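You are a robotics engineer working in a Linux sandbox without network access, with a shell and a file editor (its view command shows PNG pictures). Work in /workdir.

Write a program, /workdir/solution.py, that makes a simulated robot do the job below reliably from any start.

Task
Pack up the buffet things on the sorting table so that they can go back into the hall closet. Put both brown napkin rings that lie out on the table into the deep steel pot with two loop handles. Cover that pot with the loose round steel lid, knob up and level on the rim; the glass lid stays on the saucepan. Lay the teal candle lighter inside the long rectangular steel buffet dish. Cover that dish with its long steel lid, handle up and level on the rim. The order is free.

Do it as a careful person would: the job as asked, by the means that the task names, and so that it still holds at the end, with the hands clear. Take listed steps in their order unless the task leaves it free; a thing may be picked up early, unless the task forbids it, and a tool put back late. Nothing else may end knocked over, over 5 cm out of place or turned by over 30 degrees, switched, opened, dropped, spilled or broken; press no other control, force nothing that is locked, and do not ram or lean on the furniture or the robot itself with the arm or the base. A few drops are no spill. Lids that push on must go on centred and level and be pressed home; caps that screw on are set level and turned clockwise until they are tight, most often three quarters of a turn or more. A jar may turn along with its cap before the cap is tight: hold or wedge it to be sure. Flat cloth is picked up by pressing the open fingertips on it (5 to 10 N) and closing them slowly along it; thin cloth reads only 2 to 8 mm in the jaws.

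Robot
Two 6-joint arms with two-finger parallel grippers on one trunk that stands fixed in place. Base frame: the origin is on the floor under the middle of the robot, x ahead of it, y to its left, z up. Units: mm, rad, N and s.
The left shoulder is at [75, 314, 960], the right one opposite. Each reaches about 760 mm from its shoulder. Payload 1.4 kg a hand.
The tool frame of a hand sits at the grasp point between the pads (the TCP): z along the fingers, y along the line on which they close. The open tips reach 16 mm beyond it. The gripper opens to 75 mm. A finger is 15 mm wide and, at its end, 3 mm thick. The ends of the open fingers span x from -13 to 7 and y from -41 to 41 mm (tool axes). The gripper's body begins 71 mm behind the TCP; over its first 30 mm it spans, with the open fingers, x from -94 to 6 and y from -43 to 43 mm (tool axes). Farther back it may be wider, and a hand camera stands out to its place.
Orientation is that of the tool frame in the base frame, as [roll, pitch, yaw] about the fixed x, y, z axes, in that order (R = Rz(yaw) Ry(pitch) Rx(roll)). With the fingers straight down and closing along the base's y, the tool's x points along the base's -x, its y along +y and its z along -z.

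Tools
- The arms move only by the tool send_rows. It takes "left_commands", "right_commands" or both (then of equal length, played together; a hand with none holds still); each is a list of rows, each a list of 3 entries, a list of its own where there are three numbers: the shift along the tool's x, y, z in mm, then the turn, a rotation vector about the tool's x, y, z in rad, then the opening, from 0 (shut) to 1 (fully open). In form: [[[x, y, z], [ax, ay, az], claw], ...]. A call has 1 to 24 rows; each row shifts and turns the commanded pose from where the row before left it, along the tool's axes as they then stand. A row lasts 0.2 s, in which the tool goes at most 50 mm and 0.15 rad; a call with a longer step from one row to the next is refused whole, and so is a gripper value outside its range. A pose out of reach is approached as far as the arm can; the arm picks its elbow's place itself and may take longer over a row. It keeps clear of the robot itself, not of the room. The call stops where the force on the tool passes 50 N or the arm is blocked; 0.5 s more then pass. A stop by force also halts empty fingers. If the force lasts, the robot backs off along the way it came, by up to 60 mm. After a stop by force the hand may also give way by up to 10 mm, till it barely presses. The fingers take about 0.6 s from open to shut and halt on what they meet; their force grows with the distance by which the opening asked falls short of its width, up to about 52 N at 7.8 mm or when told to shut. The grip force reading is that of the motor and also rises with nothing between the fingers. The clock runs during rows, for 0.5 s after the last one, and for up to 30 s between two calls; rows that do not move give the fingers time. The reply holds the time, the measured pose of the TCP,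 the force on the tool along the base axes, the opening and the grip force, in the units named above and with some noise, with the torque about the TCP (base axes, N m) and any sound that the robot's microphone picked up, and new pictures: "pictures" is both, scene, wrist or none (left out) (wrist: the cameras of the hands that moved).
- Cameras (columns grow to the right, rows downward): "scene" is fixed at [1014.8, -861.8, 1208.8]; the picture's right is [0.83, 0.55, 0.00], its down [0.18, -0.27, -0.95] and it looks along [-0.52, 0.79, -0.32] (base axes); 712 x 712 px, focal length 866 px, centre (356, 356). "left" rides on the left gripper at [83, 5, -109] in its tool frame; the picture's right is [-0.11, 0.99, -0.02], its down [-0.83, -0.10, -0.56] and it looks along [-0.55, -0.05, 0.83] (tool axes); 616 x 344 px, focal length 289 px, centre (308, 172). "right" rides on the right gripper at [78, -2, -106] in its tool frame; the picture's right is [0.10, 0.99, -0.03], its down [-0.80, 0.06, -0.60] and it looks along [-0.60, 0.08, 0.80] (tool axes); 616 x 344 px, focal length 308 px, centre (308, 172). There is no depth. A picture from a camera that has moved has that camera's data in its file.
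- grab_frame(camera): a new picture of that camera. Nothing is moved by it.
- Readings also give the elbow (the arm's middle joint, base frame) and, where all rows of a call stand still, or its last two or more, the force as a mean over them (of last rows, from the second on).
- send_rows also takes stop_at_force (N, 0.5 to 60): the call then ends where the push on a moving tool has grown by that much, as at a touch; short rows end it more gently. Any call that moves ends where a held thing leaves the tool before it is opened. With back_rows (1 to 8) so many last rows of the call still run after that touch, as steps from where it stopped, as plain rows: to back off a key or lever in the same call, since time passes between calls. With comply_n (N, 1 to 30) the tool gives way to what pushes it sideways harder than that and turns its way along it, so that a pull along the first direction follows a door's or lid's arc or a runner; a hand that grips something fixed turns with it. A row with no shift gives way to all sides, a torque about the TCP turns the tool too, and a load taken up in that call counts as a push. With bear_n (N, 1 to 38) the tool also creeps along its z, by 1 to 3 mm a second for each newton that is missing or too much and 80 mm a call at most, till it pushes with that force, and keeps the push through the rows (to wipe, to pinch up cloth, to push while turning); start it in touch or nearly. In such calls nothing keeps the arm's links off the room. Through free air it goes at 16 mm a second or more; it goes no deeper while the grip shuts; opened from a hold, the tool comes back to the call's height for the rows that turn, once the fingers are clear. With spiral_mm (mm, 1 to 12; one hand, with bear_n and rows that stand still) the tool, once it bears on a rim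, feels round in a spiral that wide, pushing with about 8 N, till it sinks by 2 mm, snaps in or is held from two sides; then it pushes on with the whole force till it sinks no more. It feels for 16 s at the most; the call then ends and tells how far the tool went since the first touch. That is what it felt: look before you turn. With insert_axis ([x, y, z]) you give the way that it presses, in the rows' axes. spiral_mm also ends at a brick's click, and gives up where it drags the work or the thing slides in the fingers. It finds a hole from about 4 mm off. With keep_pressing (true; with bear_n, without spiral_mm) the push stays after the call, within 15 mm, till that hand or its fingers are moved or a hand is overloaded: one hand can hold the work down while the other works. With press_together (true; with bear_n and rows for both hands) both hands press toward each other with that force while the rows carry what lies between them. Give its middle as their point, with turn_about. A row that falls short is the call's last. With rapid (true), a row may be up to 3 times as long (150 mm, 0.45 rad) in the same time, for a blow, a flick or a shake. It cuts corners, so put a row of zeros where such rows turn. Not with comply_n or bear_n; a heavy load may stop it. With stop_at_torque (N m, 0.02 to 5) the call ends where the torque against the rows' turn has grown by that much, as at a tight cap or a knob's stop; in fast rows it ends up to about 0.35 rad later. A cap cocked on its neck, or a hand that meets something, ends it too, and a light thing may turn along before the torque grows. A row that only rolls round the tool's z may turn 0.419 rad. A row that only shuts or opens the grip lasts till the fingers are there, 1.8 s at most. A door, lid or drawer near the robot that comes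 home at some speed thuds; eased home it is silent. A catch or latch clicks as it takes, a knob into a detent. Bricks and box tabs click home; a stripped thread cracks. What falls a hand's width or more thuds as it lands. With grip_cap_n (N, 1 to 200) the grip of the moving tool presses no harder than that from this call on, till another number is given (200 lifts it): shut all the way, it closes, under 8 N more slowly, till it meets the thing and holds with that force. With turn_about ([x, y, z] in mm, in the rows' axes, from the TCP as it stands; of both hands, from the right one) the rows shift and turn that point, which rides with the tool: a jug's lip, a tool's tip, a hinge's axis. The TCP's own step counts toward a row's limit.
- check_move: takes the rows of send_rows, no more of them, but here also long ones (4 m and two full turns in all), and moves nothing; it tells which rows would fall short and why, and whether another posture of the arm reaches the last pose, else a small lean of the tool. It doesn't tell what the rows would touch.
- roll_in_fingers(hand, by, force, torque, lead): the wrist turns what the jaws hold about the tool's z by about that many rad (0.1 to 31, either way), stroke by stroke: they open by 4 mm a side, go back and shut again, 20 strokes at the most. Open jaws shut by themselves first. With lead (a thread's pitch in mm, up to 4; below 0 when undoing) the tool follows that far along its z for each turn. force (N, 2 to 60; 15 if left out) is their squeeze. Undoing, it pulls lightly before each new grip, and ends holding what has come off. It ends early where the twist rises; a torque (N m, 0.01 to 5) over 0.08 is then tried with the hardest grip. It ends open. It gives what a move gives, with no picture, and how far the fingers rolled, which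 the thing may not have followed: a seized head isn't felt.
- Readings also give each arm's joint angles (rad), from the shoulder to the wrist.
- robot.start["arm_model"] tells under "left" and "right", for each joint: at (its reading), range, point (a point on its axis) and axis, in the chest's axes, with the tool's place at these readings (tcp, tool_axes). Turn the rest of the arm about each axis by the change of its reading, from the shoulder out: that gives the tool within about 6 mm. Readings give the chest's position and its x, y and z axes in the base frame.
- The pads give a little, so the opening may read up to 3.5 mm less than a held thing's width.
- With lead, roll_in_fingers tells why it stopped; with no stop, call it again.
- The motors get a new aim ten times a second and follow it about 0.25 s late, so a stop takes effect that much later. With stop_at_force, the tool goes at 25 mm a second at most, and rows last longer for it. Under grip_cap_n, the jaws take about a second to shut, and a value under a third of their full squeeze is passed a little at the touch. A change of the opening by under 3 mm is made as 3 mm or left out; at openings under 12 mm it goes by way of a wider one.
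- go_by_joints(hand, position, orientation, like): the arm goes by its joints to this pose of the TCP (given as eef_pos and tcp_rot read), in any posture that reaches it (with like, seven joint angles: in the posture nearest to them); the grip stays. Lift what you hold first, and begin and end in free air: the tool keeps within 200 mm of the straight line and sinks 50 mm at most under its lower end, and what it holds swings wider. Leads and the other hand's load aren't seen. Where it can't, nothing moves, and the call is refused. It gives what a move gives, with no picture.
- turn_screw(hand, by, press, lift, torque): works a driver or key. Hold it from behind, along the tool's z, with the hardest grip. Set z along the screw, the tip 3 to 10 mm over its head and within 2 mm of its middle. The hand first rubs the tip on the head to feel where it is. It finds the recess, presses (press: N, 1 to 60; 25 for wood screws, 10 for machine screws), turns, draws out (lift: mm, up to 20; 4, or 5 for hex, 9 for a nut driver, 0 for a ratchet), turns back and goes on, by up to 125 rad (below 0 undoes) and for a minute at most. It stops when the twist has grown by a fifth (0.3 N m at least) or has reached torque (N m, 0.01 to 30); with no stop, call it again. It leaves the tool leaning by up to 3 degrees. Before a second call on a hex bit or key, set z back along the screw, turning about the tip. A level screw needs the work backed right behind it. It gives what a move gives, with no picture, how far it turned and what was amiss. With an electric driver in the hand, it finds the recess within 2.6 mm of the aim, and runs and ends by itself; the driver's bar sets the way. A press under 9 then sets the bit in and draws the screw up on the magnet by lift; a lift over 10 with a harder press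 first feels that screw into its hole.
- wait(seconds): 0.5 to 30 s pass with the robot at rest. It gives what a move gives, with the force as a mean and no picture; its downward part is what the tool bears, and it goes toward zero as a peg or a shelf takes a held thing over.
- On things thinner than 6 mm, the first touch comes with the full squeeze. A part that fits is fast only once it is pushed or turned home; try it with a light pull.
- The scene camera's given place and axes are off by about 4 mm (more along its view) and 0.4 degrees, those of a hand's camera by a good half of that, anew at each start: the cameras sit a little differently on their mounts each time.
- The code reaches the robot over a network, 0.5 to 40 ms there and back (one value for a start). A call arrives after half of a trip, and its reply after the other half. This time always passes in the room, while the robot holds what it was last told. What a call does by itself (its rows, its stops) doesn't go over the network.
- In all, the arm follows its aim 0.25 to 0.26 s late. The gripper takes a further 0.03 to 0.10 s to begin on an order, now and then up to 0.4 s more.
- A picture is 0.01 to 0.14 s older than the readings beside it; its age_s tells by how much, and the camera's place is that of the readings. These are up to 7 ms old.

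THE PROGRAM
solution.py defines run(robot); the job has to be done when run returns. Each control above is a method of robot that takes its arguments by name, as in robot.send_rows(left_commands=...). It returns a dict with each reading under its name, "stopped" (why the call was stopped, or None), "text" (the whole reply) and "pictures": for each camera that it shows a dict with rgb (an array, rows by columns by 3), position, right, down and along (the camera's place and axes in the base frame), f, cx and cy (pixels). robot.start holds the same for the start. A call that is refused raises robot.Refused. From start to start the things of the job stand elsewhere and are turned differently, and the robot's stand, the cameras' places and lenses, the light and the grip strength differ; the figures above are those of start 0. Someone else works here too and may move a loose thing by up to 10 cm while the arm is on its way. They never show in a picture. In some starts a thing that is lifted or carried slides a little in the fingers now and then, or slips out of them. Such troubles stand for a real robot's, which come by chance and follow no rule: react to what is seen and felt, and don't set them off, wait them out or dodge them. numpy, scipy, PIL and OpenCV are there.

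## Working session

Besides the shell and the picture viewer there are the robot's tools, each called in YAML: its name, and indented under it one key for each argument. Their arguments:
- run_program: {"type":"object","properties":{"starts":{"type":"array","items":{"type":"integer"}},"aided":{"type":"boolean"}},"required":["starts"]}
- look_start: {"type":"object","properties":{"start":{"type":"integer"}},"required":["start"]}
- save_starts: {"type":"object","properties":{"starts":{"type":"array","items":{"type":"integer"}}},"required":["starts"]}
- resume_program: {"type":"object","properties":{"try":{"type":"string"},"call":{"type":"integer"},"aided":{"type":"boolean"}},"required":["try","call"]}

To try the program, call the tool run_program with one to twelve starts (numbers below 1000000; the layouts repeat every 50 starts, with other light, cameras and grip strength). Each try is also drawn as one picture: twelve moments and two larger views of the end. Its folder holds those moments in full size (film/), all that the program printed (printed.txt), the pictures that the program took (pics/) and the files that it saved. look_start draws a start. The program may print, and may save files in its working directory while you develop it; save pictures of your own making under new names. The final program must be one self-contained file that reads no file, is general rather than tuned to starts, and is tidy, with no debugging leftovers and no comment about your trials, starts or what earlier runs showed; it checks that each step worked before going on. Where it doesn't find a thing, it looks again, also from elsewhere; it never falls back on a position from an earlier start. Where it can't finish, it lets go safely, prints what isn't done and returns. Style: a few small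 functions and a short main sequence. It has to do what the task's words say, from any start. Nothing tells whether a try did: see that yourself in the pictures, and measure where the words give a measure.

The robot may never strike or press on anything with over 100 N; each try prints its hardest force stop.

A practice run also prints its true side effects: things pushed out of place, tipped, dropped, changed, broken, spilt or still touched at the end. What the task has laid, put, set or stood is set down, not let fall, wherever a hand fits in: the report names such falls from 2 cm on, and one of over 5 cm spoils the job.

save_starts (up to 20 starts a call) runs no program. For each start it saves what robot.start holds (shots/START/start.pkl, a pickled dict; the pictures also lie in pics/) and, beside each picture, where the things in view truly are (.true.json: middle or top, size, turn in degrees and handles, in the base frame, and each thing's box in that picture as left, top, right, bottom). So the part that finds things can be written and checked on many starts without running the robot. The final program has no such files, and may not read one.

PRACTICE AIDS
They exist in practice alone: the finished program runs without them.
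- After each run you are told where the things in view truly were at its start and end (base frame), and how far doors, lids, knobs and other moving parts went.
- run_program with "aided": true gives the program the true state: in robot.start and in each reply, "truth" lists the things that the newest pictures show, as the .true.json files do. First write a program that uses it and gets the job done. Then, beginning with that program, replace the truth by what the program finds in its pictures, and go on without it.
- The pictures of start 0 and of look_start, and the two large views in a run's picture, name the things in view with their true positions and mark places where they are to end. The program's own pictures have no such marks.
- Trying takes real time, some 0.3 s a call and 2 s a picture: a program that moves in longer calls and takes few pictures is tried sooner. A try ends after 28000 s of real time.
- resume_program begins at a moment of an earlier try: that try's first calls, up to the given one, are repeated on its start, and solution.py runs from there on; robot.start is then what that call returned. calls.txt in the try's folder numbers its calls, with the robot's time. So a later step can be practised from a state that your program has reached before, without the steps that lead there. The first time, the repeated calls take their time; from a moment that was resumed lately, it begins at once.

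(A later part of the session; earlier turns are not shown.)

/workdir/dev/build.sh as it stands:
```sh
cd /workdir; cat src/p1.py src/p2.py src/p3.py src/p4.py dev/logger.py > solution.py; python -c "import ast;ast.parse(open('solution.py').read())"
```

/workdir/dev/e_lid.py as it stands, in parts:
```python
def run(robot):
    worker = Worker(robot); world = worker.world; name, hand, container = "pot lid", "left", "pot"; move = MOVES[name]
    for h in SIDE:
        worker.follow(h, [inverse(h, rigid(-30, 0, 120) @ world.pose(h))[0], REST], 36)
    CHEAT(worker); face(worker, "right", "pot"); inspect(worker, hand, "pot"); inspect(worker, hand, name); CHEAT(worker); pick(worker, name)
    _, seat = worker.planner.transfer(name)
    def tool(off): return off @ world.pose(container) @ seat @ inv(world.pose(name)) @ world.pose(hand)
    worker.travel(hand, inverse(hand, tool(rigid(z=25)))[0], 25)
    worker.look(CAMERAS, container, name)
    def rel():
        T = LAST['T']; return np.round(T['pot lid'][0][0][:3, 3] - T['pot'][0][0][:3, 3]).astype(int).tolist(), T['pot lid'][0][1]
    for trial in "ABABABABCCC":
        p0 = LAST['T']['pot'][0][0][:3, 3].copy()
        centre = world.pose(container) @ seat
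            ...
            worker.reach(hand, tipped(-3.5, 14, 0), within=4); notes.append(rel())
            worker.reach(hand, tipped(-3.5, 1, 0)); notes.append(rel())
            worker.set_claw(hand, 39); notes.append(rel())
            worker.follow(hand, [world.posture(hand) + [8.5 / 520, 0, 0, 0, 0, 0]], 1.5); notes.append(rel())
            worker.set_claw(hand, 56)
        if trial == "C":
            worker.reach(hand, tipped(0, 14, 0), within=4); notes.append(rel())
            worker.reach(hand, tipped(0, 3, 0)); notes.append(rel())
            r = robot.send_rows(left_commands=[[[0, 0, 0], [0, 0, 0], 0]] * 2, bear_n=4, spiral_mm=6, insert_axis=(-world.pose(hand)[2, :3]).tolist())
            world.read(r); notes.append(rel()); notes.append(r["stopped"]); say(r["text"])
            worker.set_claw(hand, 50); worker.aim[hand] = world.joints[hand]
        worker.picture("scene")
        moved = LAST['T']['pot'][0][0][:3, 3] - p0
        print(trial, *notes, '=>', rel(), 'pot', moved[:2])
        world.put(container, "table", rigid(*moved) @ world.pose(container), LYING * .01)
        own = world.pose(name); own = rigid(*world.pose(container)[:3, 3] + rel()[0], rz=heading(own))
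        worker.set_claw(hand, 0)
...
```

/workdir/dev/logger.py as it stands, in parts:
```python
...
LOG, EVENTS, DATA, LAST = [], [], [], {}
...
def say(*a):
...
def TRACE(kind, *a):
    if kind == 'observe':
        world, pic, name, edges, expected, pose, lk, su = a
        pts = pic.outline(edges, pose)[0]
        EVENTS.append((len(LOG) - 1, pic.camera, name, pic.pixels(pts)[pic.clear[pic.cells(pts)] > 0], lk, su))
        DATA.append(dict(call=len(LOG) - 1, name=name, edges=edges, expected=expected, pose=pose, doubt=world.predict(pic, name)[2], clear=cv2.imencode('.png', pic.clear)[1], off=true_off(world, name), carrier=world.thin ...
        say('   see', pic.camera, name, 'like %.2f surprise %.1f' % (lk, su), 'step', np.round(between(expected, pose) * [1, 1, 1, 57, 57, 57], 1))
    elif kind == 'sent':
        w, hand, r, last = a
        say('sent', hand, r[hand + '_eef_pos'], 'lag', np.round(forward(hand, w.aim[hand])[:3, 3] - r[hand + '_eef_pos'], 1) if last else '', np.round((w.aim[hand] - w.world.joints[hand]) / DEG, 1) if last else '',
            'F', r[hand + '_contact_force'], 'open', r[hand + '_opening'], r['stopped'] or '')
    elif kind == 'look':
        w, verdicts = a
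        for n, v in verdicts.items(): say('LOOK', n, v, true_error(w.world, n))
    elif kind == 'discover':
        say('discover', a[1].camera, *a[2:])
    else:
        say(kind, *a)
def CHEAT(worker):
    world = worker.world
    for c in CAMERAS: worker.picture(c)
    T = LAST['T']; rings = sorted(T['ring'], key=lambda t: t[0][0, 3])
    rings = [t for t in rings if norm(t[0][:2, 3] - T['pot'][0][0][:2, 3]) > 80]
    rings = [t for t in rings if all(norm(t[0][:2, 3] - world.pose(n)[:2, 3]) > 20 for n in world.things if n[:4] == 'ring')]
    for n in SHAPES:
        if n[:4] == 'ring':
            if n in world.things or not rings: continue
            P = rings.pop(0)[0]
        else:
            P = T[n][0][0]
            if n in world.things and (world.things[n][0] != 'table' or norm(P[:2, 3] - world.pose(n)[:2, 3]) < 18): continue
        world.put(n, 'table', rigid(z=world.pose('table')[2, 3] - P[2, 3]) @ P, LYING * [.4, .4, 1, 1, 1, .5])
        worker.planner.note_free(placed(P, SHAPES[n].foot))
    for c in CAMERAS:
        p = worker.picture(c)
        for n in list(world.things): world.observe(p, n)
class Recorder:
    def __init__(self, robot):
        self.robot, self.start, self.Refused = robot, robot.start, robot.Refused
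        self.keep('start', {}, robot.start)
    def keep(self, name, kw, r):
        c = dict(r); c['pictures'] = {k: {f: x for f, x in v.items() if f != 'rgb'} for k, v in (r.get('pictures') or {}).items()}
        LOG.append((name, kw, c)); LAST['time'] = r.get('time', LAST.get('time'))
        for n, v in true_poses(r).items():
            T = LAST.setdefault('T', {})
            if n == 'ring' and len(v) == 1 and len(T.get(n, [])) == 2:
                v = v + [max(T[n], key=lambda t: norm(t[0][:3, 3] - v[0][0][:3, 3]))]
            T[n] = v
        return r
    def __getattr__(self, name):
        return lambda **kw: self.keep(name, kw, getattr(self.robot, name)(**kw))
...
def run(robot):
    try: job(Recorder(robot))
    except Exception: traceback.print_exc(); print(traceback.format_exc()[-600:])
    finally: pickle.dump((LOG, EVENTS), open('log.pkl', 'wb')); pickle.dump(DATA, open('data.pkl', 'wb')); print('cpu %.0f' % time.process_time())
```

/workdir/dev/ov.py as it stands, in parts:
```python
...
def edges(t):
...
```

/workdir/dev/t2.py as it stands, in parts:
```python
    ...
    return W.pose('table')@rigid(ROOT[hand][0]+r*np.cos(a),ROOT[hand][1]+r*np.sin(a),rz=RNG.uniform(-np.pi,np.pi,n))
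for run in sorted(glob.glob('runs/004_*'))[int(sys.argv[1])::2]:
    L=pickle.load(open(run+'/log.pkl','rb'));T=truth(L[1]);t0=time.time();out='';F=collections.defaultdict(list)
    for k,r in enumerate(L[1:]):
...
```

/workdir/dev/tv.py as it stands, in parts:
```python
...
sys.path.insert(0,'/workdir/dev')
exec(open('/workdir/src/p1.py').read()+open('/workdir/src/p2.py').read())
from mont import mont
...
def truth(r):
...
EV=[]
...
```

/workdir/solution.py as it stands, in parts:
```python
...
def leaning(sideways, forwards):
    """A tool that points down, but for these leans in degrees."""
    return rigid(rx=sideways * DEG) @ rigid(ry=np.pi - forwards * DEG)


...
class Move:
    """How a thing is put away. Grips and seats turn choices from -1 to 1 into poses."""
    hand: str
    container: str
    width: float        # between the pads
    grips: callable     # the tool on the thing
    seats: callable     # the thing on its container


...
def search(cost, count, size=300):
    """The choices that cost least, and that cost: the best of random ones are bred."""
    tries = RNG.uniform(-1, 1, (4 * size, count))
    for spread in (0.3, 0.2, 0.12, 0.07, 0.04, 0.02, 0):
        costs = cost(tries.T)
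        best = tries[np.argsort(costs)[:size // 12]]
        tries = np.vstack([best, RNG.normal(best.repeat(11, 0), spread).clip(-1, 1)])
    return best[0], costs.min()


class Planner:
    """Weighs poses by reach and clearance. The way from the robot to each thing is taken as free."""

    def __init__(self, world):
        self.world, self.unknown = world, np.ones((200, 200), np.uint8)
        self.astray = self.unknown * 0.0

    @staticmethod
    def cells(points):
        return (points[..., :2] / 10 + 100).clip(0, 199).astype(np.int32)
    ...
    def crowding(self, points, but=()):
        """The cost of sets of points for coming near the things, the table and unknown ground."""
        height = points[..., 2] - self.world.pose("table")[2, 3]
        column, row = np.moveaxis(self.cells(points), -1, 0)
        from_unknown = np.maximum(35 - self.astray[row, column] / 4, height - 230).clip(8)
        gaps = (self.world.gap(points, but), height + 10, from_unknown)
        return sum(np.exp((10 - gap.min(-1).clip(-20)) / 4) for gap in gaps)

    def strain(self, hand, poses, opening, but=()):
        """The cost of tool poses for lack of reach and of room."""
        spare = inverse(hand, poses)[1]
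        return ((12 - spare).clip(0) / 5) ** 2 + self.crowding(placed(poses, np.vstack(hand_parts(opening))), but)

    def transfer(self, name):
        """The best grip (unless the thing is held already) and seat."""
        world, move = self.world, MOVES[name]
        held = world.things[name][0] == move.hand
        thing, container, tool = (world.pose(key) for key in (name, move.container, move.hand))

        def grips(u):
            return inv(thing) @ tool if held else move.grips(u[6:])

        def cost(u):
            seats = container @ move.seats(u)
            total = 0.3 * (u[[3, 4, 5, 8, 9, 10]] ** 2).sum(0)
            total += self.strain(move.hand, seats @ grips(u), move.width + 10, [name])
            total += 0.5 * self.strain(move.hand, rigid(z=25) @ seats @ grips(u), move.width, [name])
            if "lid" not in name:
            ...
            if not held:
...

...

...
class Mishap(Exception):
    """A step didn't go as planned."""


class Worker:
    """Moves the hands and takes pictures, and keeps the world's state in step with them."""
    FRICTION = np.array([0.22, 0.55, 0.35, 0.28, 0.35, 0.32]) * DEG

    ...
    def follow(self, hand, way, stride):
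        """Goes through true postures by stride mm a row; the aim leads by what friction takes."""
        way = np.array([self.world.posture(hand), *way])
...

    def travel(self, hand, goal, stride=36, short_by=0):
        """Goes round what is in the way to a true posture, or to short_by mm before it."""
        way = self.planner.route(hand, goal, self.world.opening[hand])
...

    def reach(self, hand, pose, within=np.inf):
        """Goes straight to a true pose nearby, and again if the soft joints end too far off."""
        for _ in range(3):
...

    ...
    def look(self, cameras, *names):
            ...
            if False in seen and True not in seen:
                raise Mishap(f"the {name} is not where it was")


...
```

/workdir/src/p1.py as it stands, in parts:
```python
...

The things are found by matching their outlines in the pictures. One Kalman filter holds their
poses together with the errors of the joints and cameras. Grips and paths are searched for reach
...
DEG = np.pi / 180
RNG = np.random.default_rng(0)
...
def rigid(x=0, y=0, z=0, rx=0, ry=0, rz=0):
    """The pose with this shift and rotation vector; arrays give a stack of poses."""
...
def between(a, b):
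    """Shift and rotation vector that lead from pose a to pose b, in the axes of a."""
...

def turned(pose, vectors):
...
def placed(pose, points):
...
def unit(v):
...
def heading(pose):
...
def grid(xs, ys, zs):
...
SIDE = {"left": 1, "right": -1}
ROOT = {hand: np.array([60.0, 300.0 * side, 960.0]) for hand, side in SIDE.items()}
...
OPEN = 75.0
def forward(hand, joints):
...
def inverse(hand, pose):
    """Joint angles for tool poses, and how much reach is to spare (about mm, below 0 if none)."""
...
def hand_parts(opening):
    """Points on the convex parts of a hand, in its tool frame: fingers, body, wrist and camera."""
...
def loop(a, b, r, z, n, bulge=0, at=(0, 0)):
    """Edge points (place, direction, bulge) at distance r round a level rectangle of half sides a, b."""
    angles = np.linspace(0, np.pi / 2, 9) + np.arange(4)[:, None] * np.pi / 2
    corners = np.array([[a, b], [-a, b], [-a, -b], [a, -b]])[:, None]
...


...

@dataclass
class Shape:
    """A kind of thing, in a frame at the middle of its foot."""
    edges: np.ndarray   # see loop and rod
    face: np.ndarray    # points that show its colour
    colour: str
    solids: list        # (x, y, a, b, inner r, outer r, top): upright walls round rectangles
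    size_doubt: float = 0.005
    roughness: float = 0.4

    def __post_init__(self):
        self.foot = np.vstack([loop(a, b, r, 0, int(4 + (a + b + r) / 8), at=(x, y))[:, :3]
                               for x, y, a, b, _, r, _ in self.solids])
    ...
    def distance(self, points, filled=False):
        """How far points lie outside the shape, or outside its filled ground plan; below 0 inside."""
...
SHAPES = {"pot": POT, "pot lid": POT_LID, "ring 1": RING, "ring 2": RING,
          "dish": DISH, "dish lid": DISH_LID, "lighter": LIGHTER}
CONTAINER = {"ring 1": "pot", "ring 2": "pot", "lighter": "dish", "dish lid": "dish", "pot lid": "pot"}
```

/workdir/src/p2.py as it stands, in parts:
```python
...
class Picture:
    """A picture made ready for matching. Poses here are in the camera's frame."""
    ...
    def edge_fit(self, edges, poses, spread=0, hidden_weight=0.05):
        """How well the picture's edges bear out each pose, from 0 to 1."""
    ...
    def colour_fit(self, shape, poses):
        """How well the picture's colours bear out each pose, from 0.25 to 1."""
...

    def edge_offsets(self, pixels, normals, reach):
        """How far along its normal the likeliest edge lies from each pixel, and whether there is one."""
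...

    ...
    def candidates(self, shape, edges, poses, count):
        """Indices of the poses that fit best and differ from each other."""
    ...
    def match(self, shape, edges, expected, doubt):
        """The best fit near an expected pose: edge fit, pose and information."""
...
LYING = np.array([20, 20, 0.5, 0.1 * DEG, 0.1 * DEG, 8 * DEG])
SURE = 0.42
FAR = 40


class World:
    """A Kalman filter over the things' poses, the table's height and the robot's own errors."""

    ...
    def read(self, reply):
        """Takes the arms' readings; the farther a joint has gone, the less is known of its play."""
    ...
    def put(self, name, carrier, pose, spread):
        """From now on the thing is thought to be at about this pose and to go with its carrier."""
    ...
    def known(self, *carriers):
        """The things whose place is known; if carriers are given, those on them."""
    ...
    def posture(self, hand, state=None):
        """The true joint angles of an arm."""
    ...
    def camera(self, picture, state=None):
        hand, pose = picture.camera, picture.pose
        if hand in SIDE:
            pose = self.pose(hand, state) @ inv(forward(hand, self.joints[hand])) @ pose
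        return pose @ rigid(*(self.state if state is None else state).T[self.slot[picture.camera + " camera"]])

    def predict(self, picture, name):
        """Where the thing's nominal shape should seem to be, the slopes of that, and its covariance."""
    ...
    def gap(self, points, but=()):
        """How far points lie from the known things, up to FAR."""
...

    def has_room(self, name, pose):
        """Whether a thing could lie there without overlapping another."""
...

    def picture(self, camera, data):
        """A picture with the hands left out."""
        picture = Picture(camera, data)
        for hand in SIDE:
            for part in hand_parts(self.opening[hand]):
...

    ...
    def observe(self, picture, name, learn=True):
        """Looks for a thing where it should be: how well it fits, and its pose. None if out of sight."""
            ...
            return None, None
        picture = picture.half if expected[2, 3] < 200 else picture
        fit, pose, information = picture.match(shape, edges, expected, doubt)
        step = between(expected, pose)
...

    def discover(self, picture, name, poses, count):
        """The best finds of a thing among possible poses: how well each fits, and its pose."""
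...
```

```bash
cd /workdir && python - <<'EOF'
s=open('src/p1.py').read()
s=s.replace("np.linspace(0, np.pi / 2, 9)","np.linspace(0, np.pi / 2, 90)")
open('src/p1.py','w').write(s)
s=open('src/p2.py').read()
s=s.replace('''    def edge_offsets(''','''    def trust(self, shape, pose):
        """How far an edge fit at this pose counts, going by the colour and by how much shows."""
        shown = self.clear[self.cells(placed(pose, shape.edges[:, :3]))].mean()
        return self.colour_fit(shape, pose) * (0.6 + 0.4 * shown)

    def edge_offsets(''')
s=s.replace('''class World:''','''@dataclass
class Find:
    """A thing that a picture seems to show."""
    score: float
    name: str
    picture: Picture
    seeming: np.ndarray     # its pose in the camera's frame
    guess: np.ndarray       # a pose that gives its height and tilt
    spread: np.ndarray


class World:''')
s=s[:s.index('    def discover(self')]+'''    def accept(self, find):
        """Puts a thing where a find shows it, and tells whether there is room for it."""
        camera, guess = self.camera(find.picture), self.pose("table") @ find.guess
        ray = turned(camera, find.seeming[:3, 3])
        place = camera[:3, 3] + ray * (guess[2, 3] - camera[2, 3]) / ray[2]
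        pose = rigid(*place, rz=heading(camera @ find.seeming @ inv(guess))) @ rigid(*-guess[:3, 3]) @ guess
        self.put(find.name, "table", pose, find.spread)
        return self.has_room(find.name)

    def discover(self, picture, name, guesses, spread, count):
        """The best finds of a thing among guessed poses on the table."""
        shape, table = SHAPES[name], self.pose("table")
        pixels = picture.pixels(placed(inv(self.camera(picture)) @ table, guesses[:, :3, 3]))
        guesses = guesses[((pixels > 0) & (pixels < picture.size)).all(1)]
        states = RNG.multivariate_normal(self.state, self.doubt, 200, method="eigh")
        views = inv(self.camera(picture, states)) @ self.pose("table", states)
        seeming = views[np.arange(len(guesses)) % 200] @ guesses
        coarse = picture.half if shape.colour == "steel" else picture
        trial, finds, spins = copy.deepcopy(self), [], rigid(rz=np.arange(0, 360, 6) * DEG)
        for i in coarse.candidates(shape, shape.edges[::2], seeming, count) if len(guesses) else []:
            find = Find(1, name, picture, seeming[i], guesses[i], spread)
            for _ in range(2):
                trial.accept(find)
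                fit, pose = trial.observe(picture, name, learn=False)
                if not fit or fit < 0.3:
                    break
                find.score = fit * picture.trust(shape, pose)
                find.seeming = pose @ spins[picture.edge_fit(shape.edges, pose @ spins, 0, 0.3).argmax()]
            else:
                finds += [find] if trial.accept(find) else []
        return finds

    def has_moved(self, picture, name, score):
        """If the thing shows better somewhere near than it scores in its place, it is put there."""
        spread = np.array([[45], [45], [0], [0], [0], [0.15]])
        guesses = inv(self.pose("table")) @ self.pose(name) @ rigid(*RNG.uniform(-2.5, 2.5, (6, 8000)) * spread)
        best = max(self.discover(picture, name, guesses, LYING, 3), key=lambda find: find.score, default=None)
        if not best or best.score < max(LIKELY, score + 0.07):
            return False
        points = SHAPES[name].edges[:, :3]
        old, new = (picture.pixels(placed(pose, points)) for pose in (self.predict(picture, name)[0], best.seeming))
        TRACE("better", picture.camera, name, round(score, 2), round(best.score, 2), norm(old[:, None] - new, axis=2).min(1).max())  #DEV
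        return norm(old[:, None] - new, axis=2).min(1).max() > 8 and self.accept(best)
'''
a=s.index('    def has_room');b=s.index('    def picture(self')
s=s[:a]+'''    def has_room(self, name):
        """Whether a thing lies clear of the others."""
        foot = placed(self.pose(name), np.vstack([SHAPES[name].foot * share + [0, 0, 6] for share in (0.3, 0.8)]))
        for other in set(self.known()) - {name, *self.known(name)}:
            local = placed(inv(self.pose(other)), foot)
            inside = SHAPES[other].distance(local, filled=CONTAINER.get(name) != other) < 0
            if (inside & (local[:, 2] < 12)).any():
                return False
        return True

'''+s[b:]
s=s.replace("SURE = 0.42\n","SURE = 0.45     # the least edge fit of a thing that is there\nLIKELY = 0.5    # the least score of a find\n")
open('src/p2.py','w').write(s)
EOF
cat > src/p3.py <<'EOF'


# ---------------------------------------------------------------- planning

def leaning(sideways, forwards):
    """A tool that points down, but for these leans in degrees."""
    return rigid(rx=sideways * DEG) @ rigid(ry=np.pi - forwards * DEG)


@dataclass
class Handling:
    """How a thing is put away. Grips and seats turn choices from -1 to 1 into poses."""
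    width: float        # between the pads
    grips: callable     # the tool on the thing
    seats: callable     # the thing on its container


BY_THE_WALL = Handling(
    6,
    lambda u: (rigid(rz=np.pi * u[0]) @ rigid(6 * u[2], 21 * np.sign(u[1]), 18)
               @ leaning(6 * u[3], 20 + 22 * u[4]) @ rigid(2, 0, -8)),
    lambda u: (rigid(48 * u[1], 48 * u[2], 3 + 9 * np.hypot(u[3], u[4]) + 6 * u[5].clip(0), rz=np.pi * u[0])
               @ rigid(rx=0.38 * u[3], ry=0.38 * u[4])))
HANDLING = {
    "ring 1": BY_THE_WALL,
    "ring 2": BY_THE_WALL,
    "lighter": Handling(
        22,
        lambda u: (rigid(np.where(u[1] < 0.5, -24, 72) + 6 * u[2], 3 * (u[1] >= 0.5), 10, rz=np.pi * (u[0] > 0))
                   @ leaning(20 * u[3], 15 + 27 * u[4]) @ rigid(0, 0, -9)),
        lambda u: rigid(np.where(u[0] > 0, 63, -63) + 12 * u[2], 35 * u[1], 3, rz=np.pi * (u[0] > 0) + 0.2 * u[3])),
    "dish lid": Handling(
        10,
        lambda u: rigid(4 * u[2], 0, 70, rz=np.pi * (u[0] > 0)) @ leaning(20 * u[3], 15 + 27 * u[4]) @ rigid(6, 0, -2),
        lambda u: rigid(z=65, rz=np.pi * (u[0] > 0))),
    "pot lid": Handling(
        33,
        lambda u: rigid(z=45, rz=np.pi * u[0]) @ leaning(4 * u[3], 20 + 22 * u[4]) @ rigid(5, 0, -3),
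        lambda u: rigid(z=122, rz=np.pi * u[0])),
}
SLACK = 32      # how much wider than a thing the fingers open
REST = np.array([0, -0.2, 1.6, 1.4, 0, 0])
WATCHING = np.array([0, -0.3, 1.7, 1.12, 0, 0])
LINE_OF_SIGHT = np.linspace([20, 0, -27], [82, 0, -108], 12)


def search(cost, count, size):
    """The choices that cost least, and that cost: the best of random ones are bred."""
    tries = RNG.uniform(-1, 1, (4 * size, count))
    for spread in (0.3, 0.2, 0.12, 0.07, 0.04, 0.02, 0):
        costs = cost(tries.T)
        best = tries[np.argsort(costs)[:size // 12]]
        tries = np.vstack([best, RNG.normal(best.repeat(11, 0), spread).clip(-1, 1)])
    return best[0], costs.min()


class Planner:
    """Weighs poses by reach and clearance. The way from the robot to each thing is taken as free."""

    def __init__(self, world):
        self.world, self.unknown = world, np.ones((200, 200), np.uint8)
        self.note_free(grid([-300, 380], [-700, 700], 0))

    @staticmethod
    def cells(points):
        return (points[..., :2] / 10 + 100).clip(0, 199).astype(np.int32)

    def note_free(self, points):
        way = np.vstack([points, grid(0, [-600, 600], 0)])
        cv2.fillConvexPoly(self.unknown, cv2.convexHull(self.cells(way)), 0)
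        self.astray = 10 * cv2.distanceTransform(self.unknown, cv2.DIST_L2, 5)

    def crowding(self, points, but=()):
        """The cost of sets of points for coming near the things, the table and unknown ground."""
        height = points[..., 2] - self.world.pose("table")[2, 3]
        column, row = np.moveaxis(self.cells(points), -1, 0)
        from_unknown = np.maximum(35 - self.astray[row, column] / 4, height - 230).clip(8)
        gaps = (self.world.gap(points, but), height + 10, from_unknown)
        return sum(np.exp((10 - gap.min(-1).clip(-20)) / 4) for gap in gaps)

    def strain(self, hand, poses, opening, but=()):
        """The cost of tool poses for lack of reach and of room."""
        spare = inverse(hand, poses)[1]
        return ((12 - spare).clip(0) / 5) ** 2 + self.crowding(placed(poses, np.vstack(hand_parts(opening))), but)

    def cramping(self, name, seats):
        """The cost of seats inside a container; a ring keeps away from the other, or leaves it room."""
        world, cost = self.world, 0
        if "ring" in name:
            others = [other for other in world.known("pot") if other != name]
            avoided, wanted = (others[0], 62) if others else ("pot", 44)
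            cost = ((wanted - norm(seats[:, :2, 3] - world.pose(avoided)[:2, 3], axis=1)).clip(0) / 4) ** 2
        return cost + 0.5 * self.crowding(placed(rigid(z=20) @ seats, SHAPES[name].foot), [name])

    def transfer(self, hand, name):
        """The best grip (unless the thing is held already) and seat."""
        world, handling, held = self.world, HANDLING[name], name in self.world.known(hand)
        thing, container, tool = (world.pose(key) for key in (name, CONTAINER[name], hand))

        def grips(u):
            return inv(thing) @ tool if held else handling.grips(u[6:])

        def cost(u):
            seats = container @ handling.seats(u)
            total = 0.3 * (u[[3, 4, 5, 8, 9, 10]] ** 2).sum(0) + (0 if "lid" in name else self.cramping(name, seats))
            for height, weight in ((0, 1), (30, 0.5)):
                total += weight * self.strain(hand, rigid(z=height) @ seats @ grips(u), handling.width + 8, [name])
                if not held:
                    tools = rigid(z=height) @ thing @ grips(u)
                    total += weight * self.strain(hand, tools, handling.width + SLACK, [name] * (name == "lighter"))
                    total += weight * self.crowding(placed(tools, LINE_OF_SIGHT), [name])
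            return total

        u, least = search(cost, 11, 360 if held else 1200)
        TRACE("transfer", name, round(least, 1))  #DEV
        return grips(u), handling.seats(u)

    def route(self, hand, goal, opening):
        """Postures along a clear way to a posture, by two points in between."""
        world, start, load = self.world, self.world.posture(hand), self.world.known(hand)
        body = hand_parts(opening) + [placed(inv(world.pose(hand)) @ world.pose(name), SHAPES[name].foot) for name in load]
        body = np.vstack(body).astype(np.float32)

        def ways(u):
            corners, lack = [np.tile(start, (u.shape[1], 1))], 0
            for share, (along, x, y, z, lean) in ((0.2, u[:5]), (0.8, u[5:])):
                pose = forward(hand, start + (goal - start) * (share + 0.35 * along[:, None]).clip(0, 1))
                detour = rigid(170 * x * abs(x), 80 * y * abs(y), 170 * z * abs(z))
                joints, spare = inverse(hand, detour @ pose @ rigid(ry=0.3 * lean * abs(lean)))
                corners, lack = corners + [joints], lack + ((6 - spare).clip(0) / 3) ** 2 + 0.1 * lean ** 2
            return np.concatenate([np.linspace(a, b, 9)[1:] for a, b in zip(corners, corners[1:] + [goal])]), lack

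        def cost(u):
            joints, lack = ways(u)
            points = placed(forward(hand, np.insert(joints, 0, start, 0)).astype(np.float32), body)
            steps = norm(np.diff(points[:, :, ::30], axis=0), axis=3).mean(2)
            return lack + (steps * 0.002 + (0.3 + steps / 25) * self.crowding(points[1:], load)).sum(0)

        u, least = search(cost, 10, 120)
        TRACE("route", hand, round(least, 1))  #DEV
        return ways(u[:, None])[0][:, 0]

    def viewpoint(self, picture, points):
        """A posture, high over the things, from which the picture's camera sees the points well."""
        hand, world = picture.camera, self.world

        def postures(u):
            return [0, 0.4, 1.2, 0.9, 0, 0] + u.T * [0.9, 0.8, 0.8, 0.55, 0.6, 1.8]

        def cost(u):
            poses = forward(hand, postures(u))
            eyes = poses @ picture.pose
            rays = eyes[:, None, :3, 3] - points
            samples = points[:, None] + unit(rays)[:, :, None] * np.arange(40, 170, 7)[:, None]
            seen = inner[picture.cells(placed(inv(eyes), points))] * (world.gap(samples).min(2) > 0)
            middle, too_low = rays.mean(1), (world.pose("table")[2, 3] + 200 - poses[:, 2, 3]).clip(0)
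            return (self.strain(hand, rigid(z=-30) @ poses, OPEN) + too_low - 10 * seen.mean(1) - 3 * unit(middle)[:, 2]
                    + ((norm(middle, axis=1) - 300) / 150) ** 2 + 0.2 * ((postures(u) - REST) ** 2).sum(1))

        inner = cv2.erode(picture.clear, np.ones((25, 25)))
        return postures(search(cost, 6, 120)[0])


# ---------------------------------------------------------------- acting

class Mishap(Exception):
    """A step didn't go as planned."""


class Moved(Mishap):
    """A thing was seen in a new place."""


class Worker:
    """Moves the hands and takes pictures, and keeps the world's state in step with them."""
    FRICTION = np.array([0.22, 0.55, 0.35, 0.28, 0.35, 0.32]) * DEG

    def __init__(self, robot):
        self.robot, self.world = robot, World()
        self.world.read(robot.start)
        self.planner = Planner(self.world)
        self.aim, self.lead, self.claw = dict(self.world.joints), dict.fromkeys(SIDE, 0), dict.fromkeys(SIDE, OPEN)
        self.open_views = {hand: self.world.picture(hand, robot.start["pictures"][hand]) for hand in SIDE}
        self.taken_from = None

    def send(self, hand, aims):
        """Commands these joint angles, a row for each; raises at a stop or if the load is gone."""
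        poses = forward(hand, np.array([self.aim[hand], *aims]))
        rows = [[row[:3], row[3:], self.claw[hand] / OPEN] for row in between(poses[:-1], poses[1:]).tolist()]
        for first in range(0, len(rows), 24):
            reply = self.robot.send_rows(**{hand + "_commands": rows[first:first + 24]})
            self.world.read(reply)
            self.aim[hand] = self.world.joints[hand] if reply["stopped"] else aims[first:first + 24][-1]
            TRACE("sent", self, hand, reply, first + 24 >= len(rows))  #DEV
            for name in self.world.known(hand):
                if self.world.opening[hand] < 2 or "left the tool" in (reply["stopped"] or ""):
                    self.world.lost.add(name)
                    raise Mishap(f"the {name} is not between the fingers")
            if reply["stopped"]:
                raise Mishap(reply["stopped"])

    def follow(self, hand, way, stride):
        """Goes through true postures by stride mm a row; the aim leads by what friction takes."""
        way = np.array([self.world.posture(hand), *way])
        steps = between(forward(hand, way[:-1]), forward(hand, way[1:]))
        gone = np.r_[0, np.maximum(norm(steps[:, :3], axis=1), 320 * norm(steps[:, 3:], axis=1)).cumsum()]
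        paces = np.r_[0, 0.3, 0.6, np.ones(int(gone[-1] / stride)), 0.5, 0.2].cumsum()
        way = np.array([np.interp(paces / paces[-1] * gone[-1], gone, angles) for angles in way.T]).T
        aims = [self.aim[hand]]
        for step in np.diff(way, axis=0):
            lead = (self.lead[hand] + (2 * step).clip(-0.007, 0.007)).clip(-self.FRICTION, self.FRICTION)
            aims.append(aims[-1] + step + lead - self.lead[hand])
            self.lead[hand] = lead
        self.send(hand, aims[1:])
        TRACE("  miss", np.round(self.world.pose(hand)[:3, 3] - forward(hand, way[-1])[:3, 3], 1), np.round((self.world.posture(hand) - way[-1]) / DEG, 1), "of %.0f" % gone[-1])  #DEV

    def travel(self, hand, goal, stride=36, short_by=0):
        """Goes round what is in the way to a true posture, or to short_by mm before it."""
        if norm(goal - self.world.posture(hand)) > 0.03:
            way = self.planner.route(hand, goal, self.claw[hand] or self.world.opening[hand])
            places = forward(hand, way)[:, :3, 3]
            to_go = np.maximum.accumulate(norm(places - places[-1], axis=1)[::-1])[::-1]
            if to_go[0] >= short_by:
                self.follow(hand, way[to_go >= short_by], stride)

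    def reach(self, hand, pose, within=np.inf, stride=9):
        """Goes straight to a true pose nearby, and again if the soft joints end too far off."""
        for _ in range(3):
            self.follow(hand, [inverse(hand, pose)[0]], stride)
            if norm((self.world.pose(hand) - pose)[:3, 3] * [1, 1, 0.5]) < within:
                break

    def rise(self, hand, height):
        self.reach(hand, rigid(z=height) @ self.world.pose(hand), within=8)

    def set_claw(self, hand, opening):
        self.claw[hand] = opening
        self.send(hand, [self.aim[hand]] * 3)

    def picture(self, camera):
        return self.world.picture(camera, self.robot.grab_frame(camera=camera)["pictures"][camera])

    def look(self, cameras, *needed):
        """Measures the needed things and checks their neighbours; raises if one has moved or is gone."""
        world, seen, missing = self.world, set(), set()
        lying = [name for name in world.known("table") if norm((world.pose(name) - world.pose(needed[0]))[:2, 3]) < 280]
        for picture in map(self.picture, cameras):
            for name in dict.fromkeys([*needed, *lying]):
                fit, pose = world.observe(picture, name, learn=name in needed)
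                if fit is None:
                    continue
                if name in lying and fit < 0.72 and world.has_moved(picture, name, fit * picture.trust(SHAPES[name], pose)):
                    world.observe(picture, name)
                    raise Moved(f"the {name} has moved")
                if fit >= SURE:
                    seen.add(name)
                elif picture.camera in SIDE:
                    missing.add(name)
        TRACE("look", self, {name: name in seen for name in needed})  #DEV
        for name in missing.intersection(needed) - seen - set(world.known(*SIDE)):
            raise Mishap(f"the {name} is not where it was")
        return seen
EOF
cat > src/p4.py <<'EOF'


# ---------------------------------------------------------------- the job

OTHER = {"left": "right", "right": "left"}
JOB = ("ring 1", "ring 2", "lighter", "dish lid", "pot lid")
ATTEMPTS = 7
HANDLED = np.array([2, 2, 2, 2 * DEG, 2 * DEG, 2 * DEG])


def nearest_hand(world, *names):
    return "left" if sum(world.pose(name)[1, 3] for name in names) > 0 else "right"


def view(worker, name, points):
    """Brings the nearer hand's camera over points on a thing, and returns that hand."""
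    hand = nearest_hand(worker.world, name)
    worker.travel(OTHER[hand], REST)
    worker.travel(hand, worker.planner.viewpoint(worker.open_views[hand], placed(worker.world.pose(name), points)))
    return hand


def confirm(worker, name):
    """Has a close look at a thing; it counts as lost unless it shows."""
    world, points = worker.world, SHAPES[name].edges[::7, :3]
    for _ in range(3):
        hand = view(worker, name, np.vstack([points, points * [-1, -1, 1]]))
        try:
            if name in worker.look([hand], name):
                worker.look(["scene"], name)
                worker.planner.note_free(placed(world.pose(name), SHAPES[name].foot))
                return
        except Moved:
            continue
        except Mishap:
            break
    world.lost.add(name)


def guesses(hand, count=50000):
    """Random poses on the table within a hand's reach."""
    out, angle = np.sqrt(RNG.uniform(290 ** 2, 740 ** 2, count)), RNG.uniform(-0.8, 0.8, count)
    return rigid(*ROOT[hand][:2], rz=angle) @ rigid(out, rz=RNG.uniform(-np.pi, np.pi, count))


def survey(worker):
    """Sweeps the table with all cameras for the lost things, and confirms the best finds."""
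    world = worker.world
    shots = [(worker.picture("scene"), hand) for hand in SIDE]
    for name in {CONTAINER.get(name) for name in world.lost} & set(world.known()):
        hand = view(worker, name, SHAPES[name].face * [0.6, 0.6, 0.2])
        shots.append((worker.picture(hand), hand))
        worker.travel(hand, REST)
    for hand, side in SIDE.items():
        for swing in np.array([-0.35, -0.05, 0.25, 0.55]) + RNG.uniform(-0.1, 0.1):
            worker.travel(hand, REST + [side * swing, 0, 0, RNG.uniform(-0.15, 0.05), 0, 0])
            shots.append((worker.picture(hand), hand))
        worker.travel(hand, REST)
    finds = [find for picture, hand in shots for name in sorted(world.lost)
             for find in world.discover(picture, name, guesses(hand), LYING, 5) if find.score > SURE]
    tried = {name: [] for name in world.lost}
    for find in sorted(finds, key=lambda find: -find.score):
        if find.name in world.lost and len(tried[find.name]) < 4:
            room, place = world.accept(find), world.pose(find.name)[:3, 3]
            if room and all(norm(place - other) > 25 for other in tried[find.name]):
                TRACE("find", find.name, find.picture.camera, round(find.score, 2), place)  #DEV
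                tried[find.name].append(place)
                confirm(worker, find.name)
            else:
                world.lost.add(find.name)


def locate(worker, name):
    if name not in worker.world.lost:
        confirm(worker, name)
    if name in worker.world.lost:
        survey(worker)
    if name in worker.world.lost:
        raise Mishap(f"the {name} can't be found")


def is_in_place(world, name, tilt):
    """Whether a thing lies inside its container, or a lid centred on the rim within this tilt."""
    container = SHAPES[CONTAINER[name]]
    pose, rim = inv(world.pose(CONTAINER[name])) @ world.pose(name), container.edges[0, 2]
    TRACE("placed", name, np.round(pose[:3, 3], 1), "tilt %.1f yaw %.1f" % (np.arccos(min(1, pose[2, 2])) / DEG, heading(pose) / DEG))  #DEV
    if "lid" not in name:
        points = placed(pose, SHAPES[name].edges[:, :3])
        return points[:, 2].max() < rim - 10 and container.distance(points, filled=True).max() < 0
    askew = name == "dish lid" and abs(pose[1, 0]) > 2 * DEG
    return norm(pose[:2, 3]) < 4.5 and abs(pose[2, 3] - rim) < 6 and pose[2, 2] > np.cos(tilt) and not askew


def pick(worker, hand, name):
    """Comes down on a thing, with a look at each stage, grips it and lifts it."""
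    world, (grip, _) = worker.world, worker.planner.transfer(hand, name)

    def above(height):
        return rigid(z=height) @ world.pose(name) @ grip

    x, y, _ = world.pose(CONTAINER[name])[:3, 3] - ROOT[OTHER[hand]]
    worker.travel(OTHER[hand], WATCHING + [np.arctan2(y, x), 0, 0, 0, 0, 0])
    worker.claw[hand] = HANDLING[name].width + SLACK
    worker.travel(hand, inverse(hand, above(30))[0], short_by=60)
    worker.look([hand, OTHER[hand], "scene"], name)
    worker.travel(hand, inverse(hand, above(30))[0], stride=18)
    worker.look([hand, "scene"], name)
    worker.reach(hand, above(22), within=3)
    worker.reach(hand, above(0), within=2.5)
    worker.look([hand, "scene"], name)
    worker.taken_from = world.pose(name)
    world.put(name, hand, world.pose(name), HANDLED * (1 if "lid" in name else 3))
    worker.set_claw(hand, 0)
    worker.rise(hand, 35)
    worker.look([hand, OTHER[hand], "scene"], CONTAINER[name], name)


def centre_pot_lid(worker, hand, above):
    """Dips one side of the lid's skirt into the pot, slides it up to the wall and levels the lid."""
    rim = rigid(*worker.world.pose("pot")[:3, 3], rz=worker.world.posture(hand)[0]) @ rigid(0, 80, 122)

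    def tipped(aside, height, tilt):
        return rim @ rigid(0, aside, height, rx=-tilt * DEG) @ inv(rim) @ above(-4)

    worker.reach(hand, tipped(-4, 12, 6), within=3)
    worker.reach(hand, tipped(-4, -2, 6))
    worker.reach(hand, tipped(3, -3, 6), stride=3)
    worker.reach(hand, tipped(4, -3, 0), stride=5)


def let_go(worker, hand, name, carrier, pose):
    worker.world.put(name, carrier, pose, HANDLED * (1 if "lid" in name else [5, 5, 1, 1, 1, 4]))
    worker.set_claw(hand, worker.world.opening[hand] + (SLACK if "lid" in name else 14))


def put_down(worker, hand, name):
    """Carries the held thing over its container, looks at both and sets it down."""
    world, container, cameras = worker.world, CONTAINER[name], [hand, OTHER[hand], "scene"]

    def above(height):
        return rigid(z=height) @ world.pose(container) @ seat @ inv(world.pose(name)) @ world.pose(hand)

    _, seat = worker.planner.transfer(hand, name)
    depth = SHAPES[container].edges[0, 2] - seat[2, 3]
    worker.travel(hand, inverse(hand, above(22))[0], stride=25, short_by=max(depth, 30))
    worker.look(cameras, container, name)
    _, seat = worker.planner.transfer(hand, name)
    worker.travel(hand, inverse(hand, above(22))[0], stride=12)
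    if "lid" in name:
        worker.look(cameras, container, name)
    if name == "pot lid":
        centre_pot_lid(worker, hand, above)
    else:
        worker.reach(hand, above(12), within=2.5 if "lid" in name else 6)
        worker.reach(hand, above(-2))
    let_go(worker, hand, name, container, world.pose(container) @ rigid(*seat[:3, 3].clip(None, [99, 99, 3 if depth > 9 else 999]), rz=heading(seat)))


def withdraw(worker, hand):
    """Sets a held thing back where it was taken from, and takes the hand clear."""
    world = worker.world
    for name in world.known(hand):
        tool = worker.taken_from @ inv(world.pose(name)) @ world.pose(hand)
        worker.travel(hand, inverse(hand, rigid(z=25) @ tool)[0], stride=20)
        worker.reach(hand, rigid(z=-2) @ tool, within=4)
        let_go(worker, hand, name, "table", worker.taken_from)
    if world.pose(hand)[2, 3] < world.pose("table")[2, 3] + 190:
        worker.rise(hand, 35)
    worker.travel(hand, REST)
    worker.set_claw(hand, OPEN)


def clear_hands(worker):
    for hand in SIDE:
        for _ in range(3):
            try:
                if worker.claw[hand] < OPEN:
                    withdraw(worker, hand)
                worker.travel(hand, REST)
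                break
            except (Mishap, worker.robot.Refused) as trouble:
                print(f"Drawing back: {trouble}")


def put_away(worker, name):
    """Gets a thing into or onto its container and checks it there; tells whether that worked."""
    world, container, placings = worker.world, CONTAINER[name], 0
    for _ in range(ATTEMPTS):
        try:
            if name not in world.known(*SIDE):
                if name not in world.known(container):
                    locate(worker, container)
                locate(worker, name)
                if is_in_place(world, name, tilt=(1.5 if placings < 3 else 4) * DEG):
                    world.put(name, container, world.pose(name), HANDLED)
                    return True
                pick(worker, nearest_hand(world, name, container), name)
            put_down(worker, world.things[name][0], name)
            placings += 1
        except Moved as news:
            print(f"{name}: {news}")
            if name in world.known(*SIDE):
                continue
        except (Mishap, worker.robot.Refused) as trouble:
            print(f"{name}: {trouble}")
        clear_hands(worker)
    return False


def run(robot):
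    worker = Worker(robot)
    for hand in SIDE:
        worker.follow(hand, [inverse(hand, rigid(-30, 0, 120) @ worker.world.pose(hand))[0], REST], 36)
    for _ in range(3):
        if worker.world.lost:
            survey(worker)
    undone = [name for name in JOB if not put_away(worker, name)]
    clear_hands(worker)
    print("Not done: " + ", ".join(undone) if undone else "All packed.")
EOF
python - <<'EOF'
s=open('/workdir/src/p2.py').read()
s=s.replace('''        hand, pose = picture.camera, picture.pose
        if hand in SIDE:
            pose = self.pose(hand, state) @ inv(forward(hand, self.joints[hand])) @ pose
''','''        hand, pose = picture.camera, picture.pose
        if hand in SIDE:
            pose = forward(hand, picture.joints + self.posture(hand, state) - self.joints[hand]) @ pose
''')
s=s.replace('''        """A picture with the hands left out."""
        picture = Picture(camera, data)
''','''        """A picture with the hands left out; a hand camera's pose is kept in the tool's frame."""
        picture = Picture(camera, data)
        if camera in SIDE:
            picture.joints = self.joints[camera]
            picture.pose = inv(forward(camera, picture.joints)) @ picture.pose
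''')
s=s.replace('''        picture = picture.half if expected[2, 3] < 200 else picture
        fit, pose, information = picture.match(shape, edges, expected, doubt)''','''        fit, pose, information = (picture.half if expected[2, 3] < 200 else picture).match(shape, edges, expected, doubt)''')
open('/workdir/src/p2.py','w').write(s)
s=open('/workdir/dev/logger.py').read()
s=s.replace("pose, lk, su = a\n","pose, lk, su, learn = a\n        if world is not LAST.setdefault('world', world if learn else None):\n            if learn: LAST['world'] = world\n            else: return\n")
s=s.replace("say('   see', pic.camera","say('   see' if learn else '   chk', pic.camera")
s=s.replace("class Recorder:","_print = print\ndef print(*a, **k):\n    if 'file' in k: return _print(*a, **k)\n    _print('[%d]' % (len(LOG) - 1), *a); say('PRINT', *a)\nclass Recorder:")
s=s.replace("except Exception: traceback.print_exc(); print(","except Exception: print(")
a=s.index('def CHEAT');b=s.index('_print = print');s=s[:a]+s[b:]
open('/workdir/dev/logger.py','w').write(s)
EOF
cat > dev/t3.py <<'EOF'
from tv import *
exec(open('/workdir/src/p3.py').read())
for run in sorted(glob.glob('runs/004_*')):
    L=pickle.load(open(run+'/log.pkl','rb'));T=truth(L[1]);W=World();W.read(L[1]);P=Planner(W);W.state[0]=T['pot'][2,3]-800
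    for n in T: W.put(n,'table',T[n],LYING);P.note_free(placed(T[n],SHAPES[n].foot))
    out=run[-2:]
    for n in sorted(HANDLING,key=lambda n:T[n][0,3] if 'ring' in n else 999):
        m=HANDLING[n];C=CONTAINER[n];h='left' if C=='pot' else 'right'
        t0=time.time();g,s=P.transfer(h,n);c=EV[-1][2];t1=time.time()
        g0=W.gap(placed(W.pose(n)@g,np.vstack(hand_parts(m.width+SLACK))),[n]).min();sp=min(inverse(h,W.pose(n)@g)[1],inverse(h,W.pose(C)@s@g)[1])
        W.joints[h]=inverse(h,W.pose(n)@g)[0];W.put(n,h,W.pose(n),LYING);W.joints[h]=inverse(h,rigid(z=25)@W.pose(h))[0]
        way=P.route(h,inverse(h,rigid(z=22)@W.pose(C)@s@g)[0],m.width);c2=EV[-1][2];t2=time.time()
        body=np.vstack(hand_parts(m.width)+[placed(inv(g),SHAPES[n].foot)])
        fine=np.concatenate([np.linspace(a,b,5) for a,b in zip(way,way[1:])])
        out+=' | %s c%.0f sp%.0f l%.0f gap%.0f/%.0f'%(n[:4]+n[-1],c,sp,np.arccos(-g[2,2])/DEG,g0,W.gap(placed(forward(h,fine),body),[n]).min())
        if 'ring' in n: out+=' @%.0f,%.0f'%tuple(s[:2,3])
        W.put(n,C,W.pose(C)@s,LYING)
    print(out,'t %.1f %.1f'%(t1-t0,t2-t1),flush=True)
EOF
python dev/t3.py; sh dev/build.sh
```

```text
52 | ring1 c7 sp23 l2 gap14/7 @-34,25 | ring2 c8 sp28 l25 gap32/9 @8,-30 | lighr c10 sp18 l4 gap8/18 | dishd c1 sp23 l22 gap40/23 | pot d c0 sp28 l25 gap40/22 t 0.5 0.3
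53 | ring1 c7 sp50 l5 gap34/8 @29,32 | ring2 c7 sp38 l28 gap15/8 @-15,-25 | lighr c14 sp17 l5 gap6/16 | dishd c2 sp24 l36 gap40/17 | pot d c1 sp28 l29 gap40/22 t 0.4 0.2
54 | ring1 c7 sp26 l2 gap33/8 @-28,-32 | ring2 c7 sp19 l28 gap40/8 @4,26 | lighr c17 sp15 l33 gap5/10 | dishd c2 sp21 l42 gap40/19 | pot d c1 sp30 l29 gap40/22 t 0.5 0.3
55 | ring1 c8 sp30 l9 gap27/8 @26,35 | ring2 c11 sp10 l42 gap17/9 @-21,-4 | lighr c8 sp17 l2 gap11/14 | dishd c2 sp26 l36 gap40/23 | pot d c0 sp22 l19 gap40/22 t 0.5 0.3
57 | ring1 c7 sp26 l17 gap18/7 @-42,-3 | ring2 c6 sp12 l22 gap22/8 @13,27 | lighr c27 sp38 l42 gap2/17 | dishd c1 sp26 l23 gap40/23 | pot d c0 sp28 l25 gap40/22 t 0.5 0.3
59 | ring1 c8 sp20 l23 gap21/7 @-1,41 | ring2 c14 sp11 l41 gap21/8 @17,-34 | lighr c9 sp54 l7 gap13/20 | dishd c1 sp25 l28 gap40/23 | pot d c1 sp28 l37 gap40/22 t 0.5 0.3
61 | ring1 c8 sp44 l30 gap27/7 @-38,-18 | ring2 c6 sp28 l12 gap15/11 @13,21 | lighr c35 sp19 l21 gap5/20 | dishd c1 sp25 l23 gap40/16 | pot d c1 sp27 l27 gap40/22 t 0.5 0.3
63 | ring1 c8 sp32 l27 gap33/7 @-40,-15 | ring2 c6 sp33 l15 gap15/9 @27,19 | lighr c14 sp42 l5 gap5/20 | dishd c1 sp25 l24 gap40/23 | pot d c0 sp30 l20 gap40/22 t 0.5 0.3
64 | ring1 c8 sp25 l4 gap27/6 @-9,39 | ring2 c6 sp20 l14 gap23/7 @8,-28 | lighr c9 sp53 l8 gap13/22 | dishd c1 sp26 l25 gap40/23 | pot d c1 sp28 l31 gap40/22 t 0.5 0.3
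66 | ring1 c8 sp57 l25 gap25/9 @-36,-22 | ring2 c7 sp35 l29 gap22/8 @11,22 | lighr c9 sp32 l7 gap11/18 | dishd c1 sp27 l17 gap40/23 | pot d c0 sp30 l19 gap40/22 t 0.5 0.3
67 | ring1 c8 sp23 l14 gap25/9 @0,-45 | ring2 c7 sp29 l24 gap40/9 @9,39 | lighr c12 sp16 l4 gap6/15 | dishd c2 sp25 l36 gap40/23 | pot d c1 sp28 l37 gap40/22 t 0.5 0.3
68 | ring1 c8 sp19 l3 gap24/8 @25,-35 | ring2 c10 sp15 l36 gap24/5 @18,28 | lighr c9 sp34 l5 gap8/18 | dishd c1 sp24 l31 gap40/12 | pot d c1 sp27 l36 gap40/22 t 0.5 0.3
```

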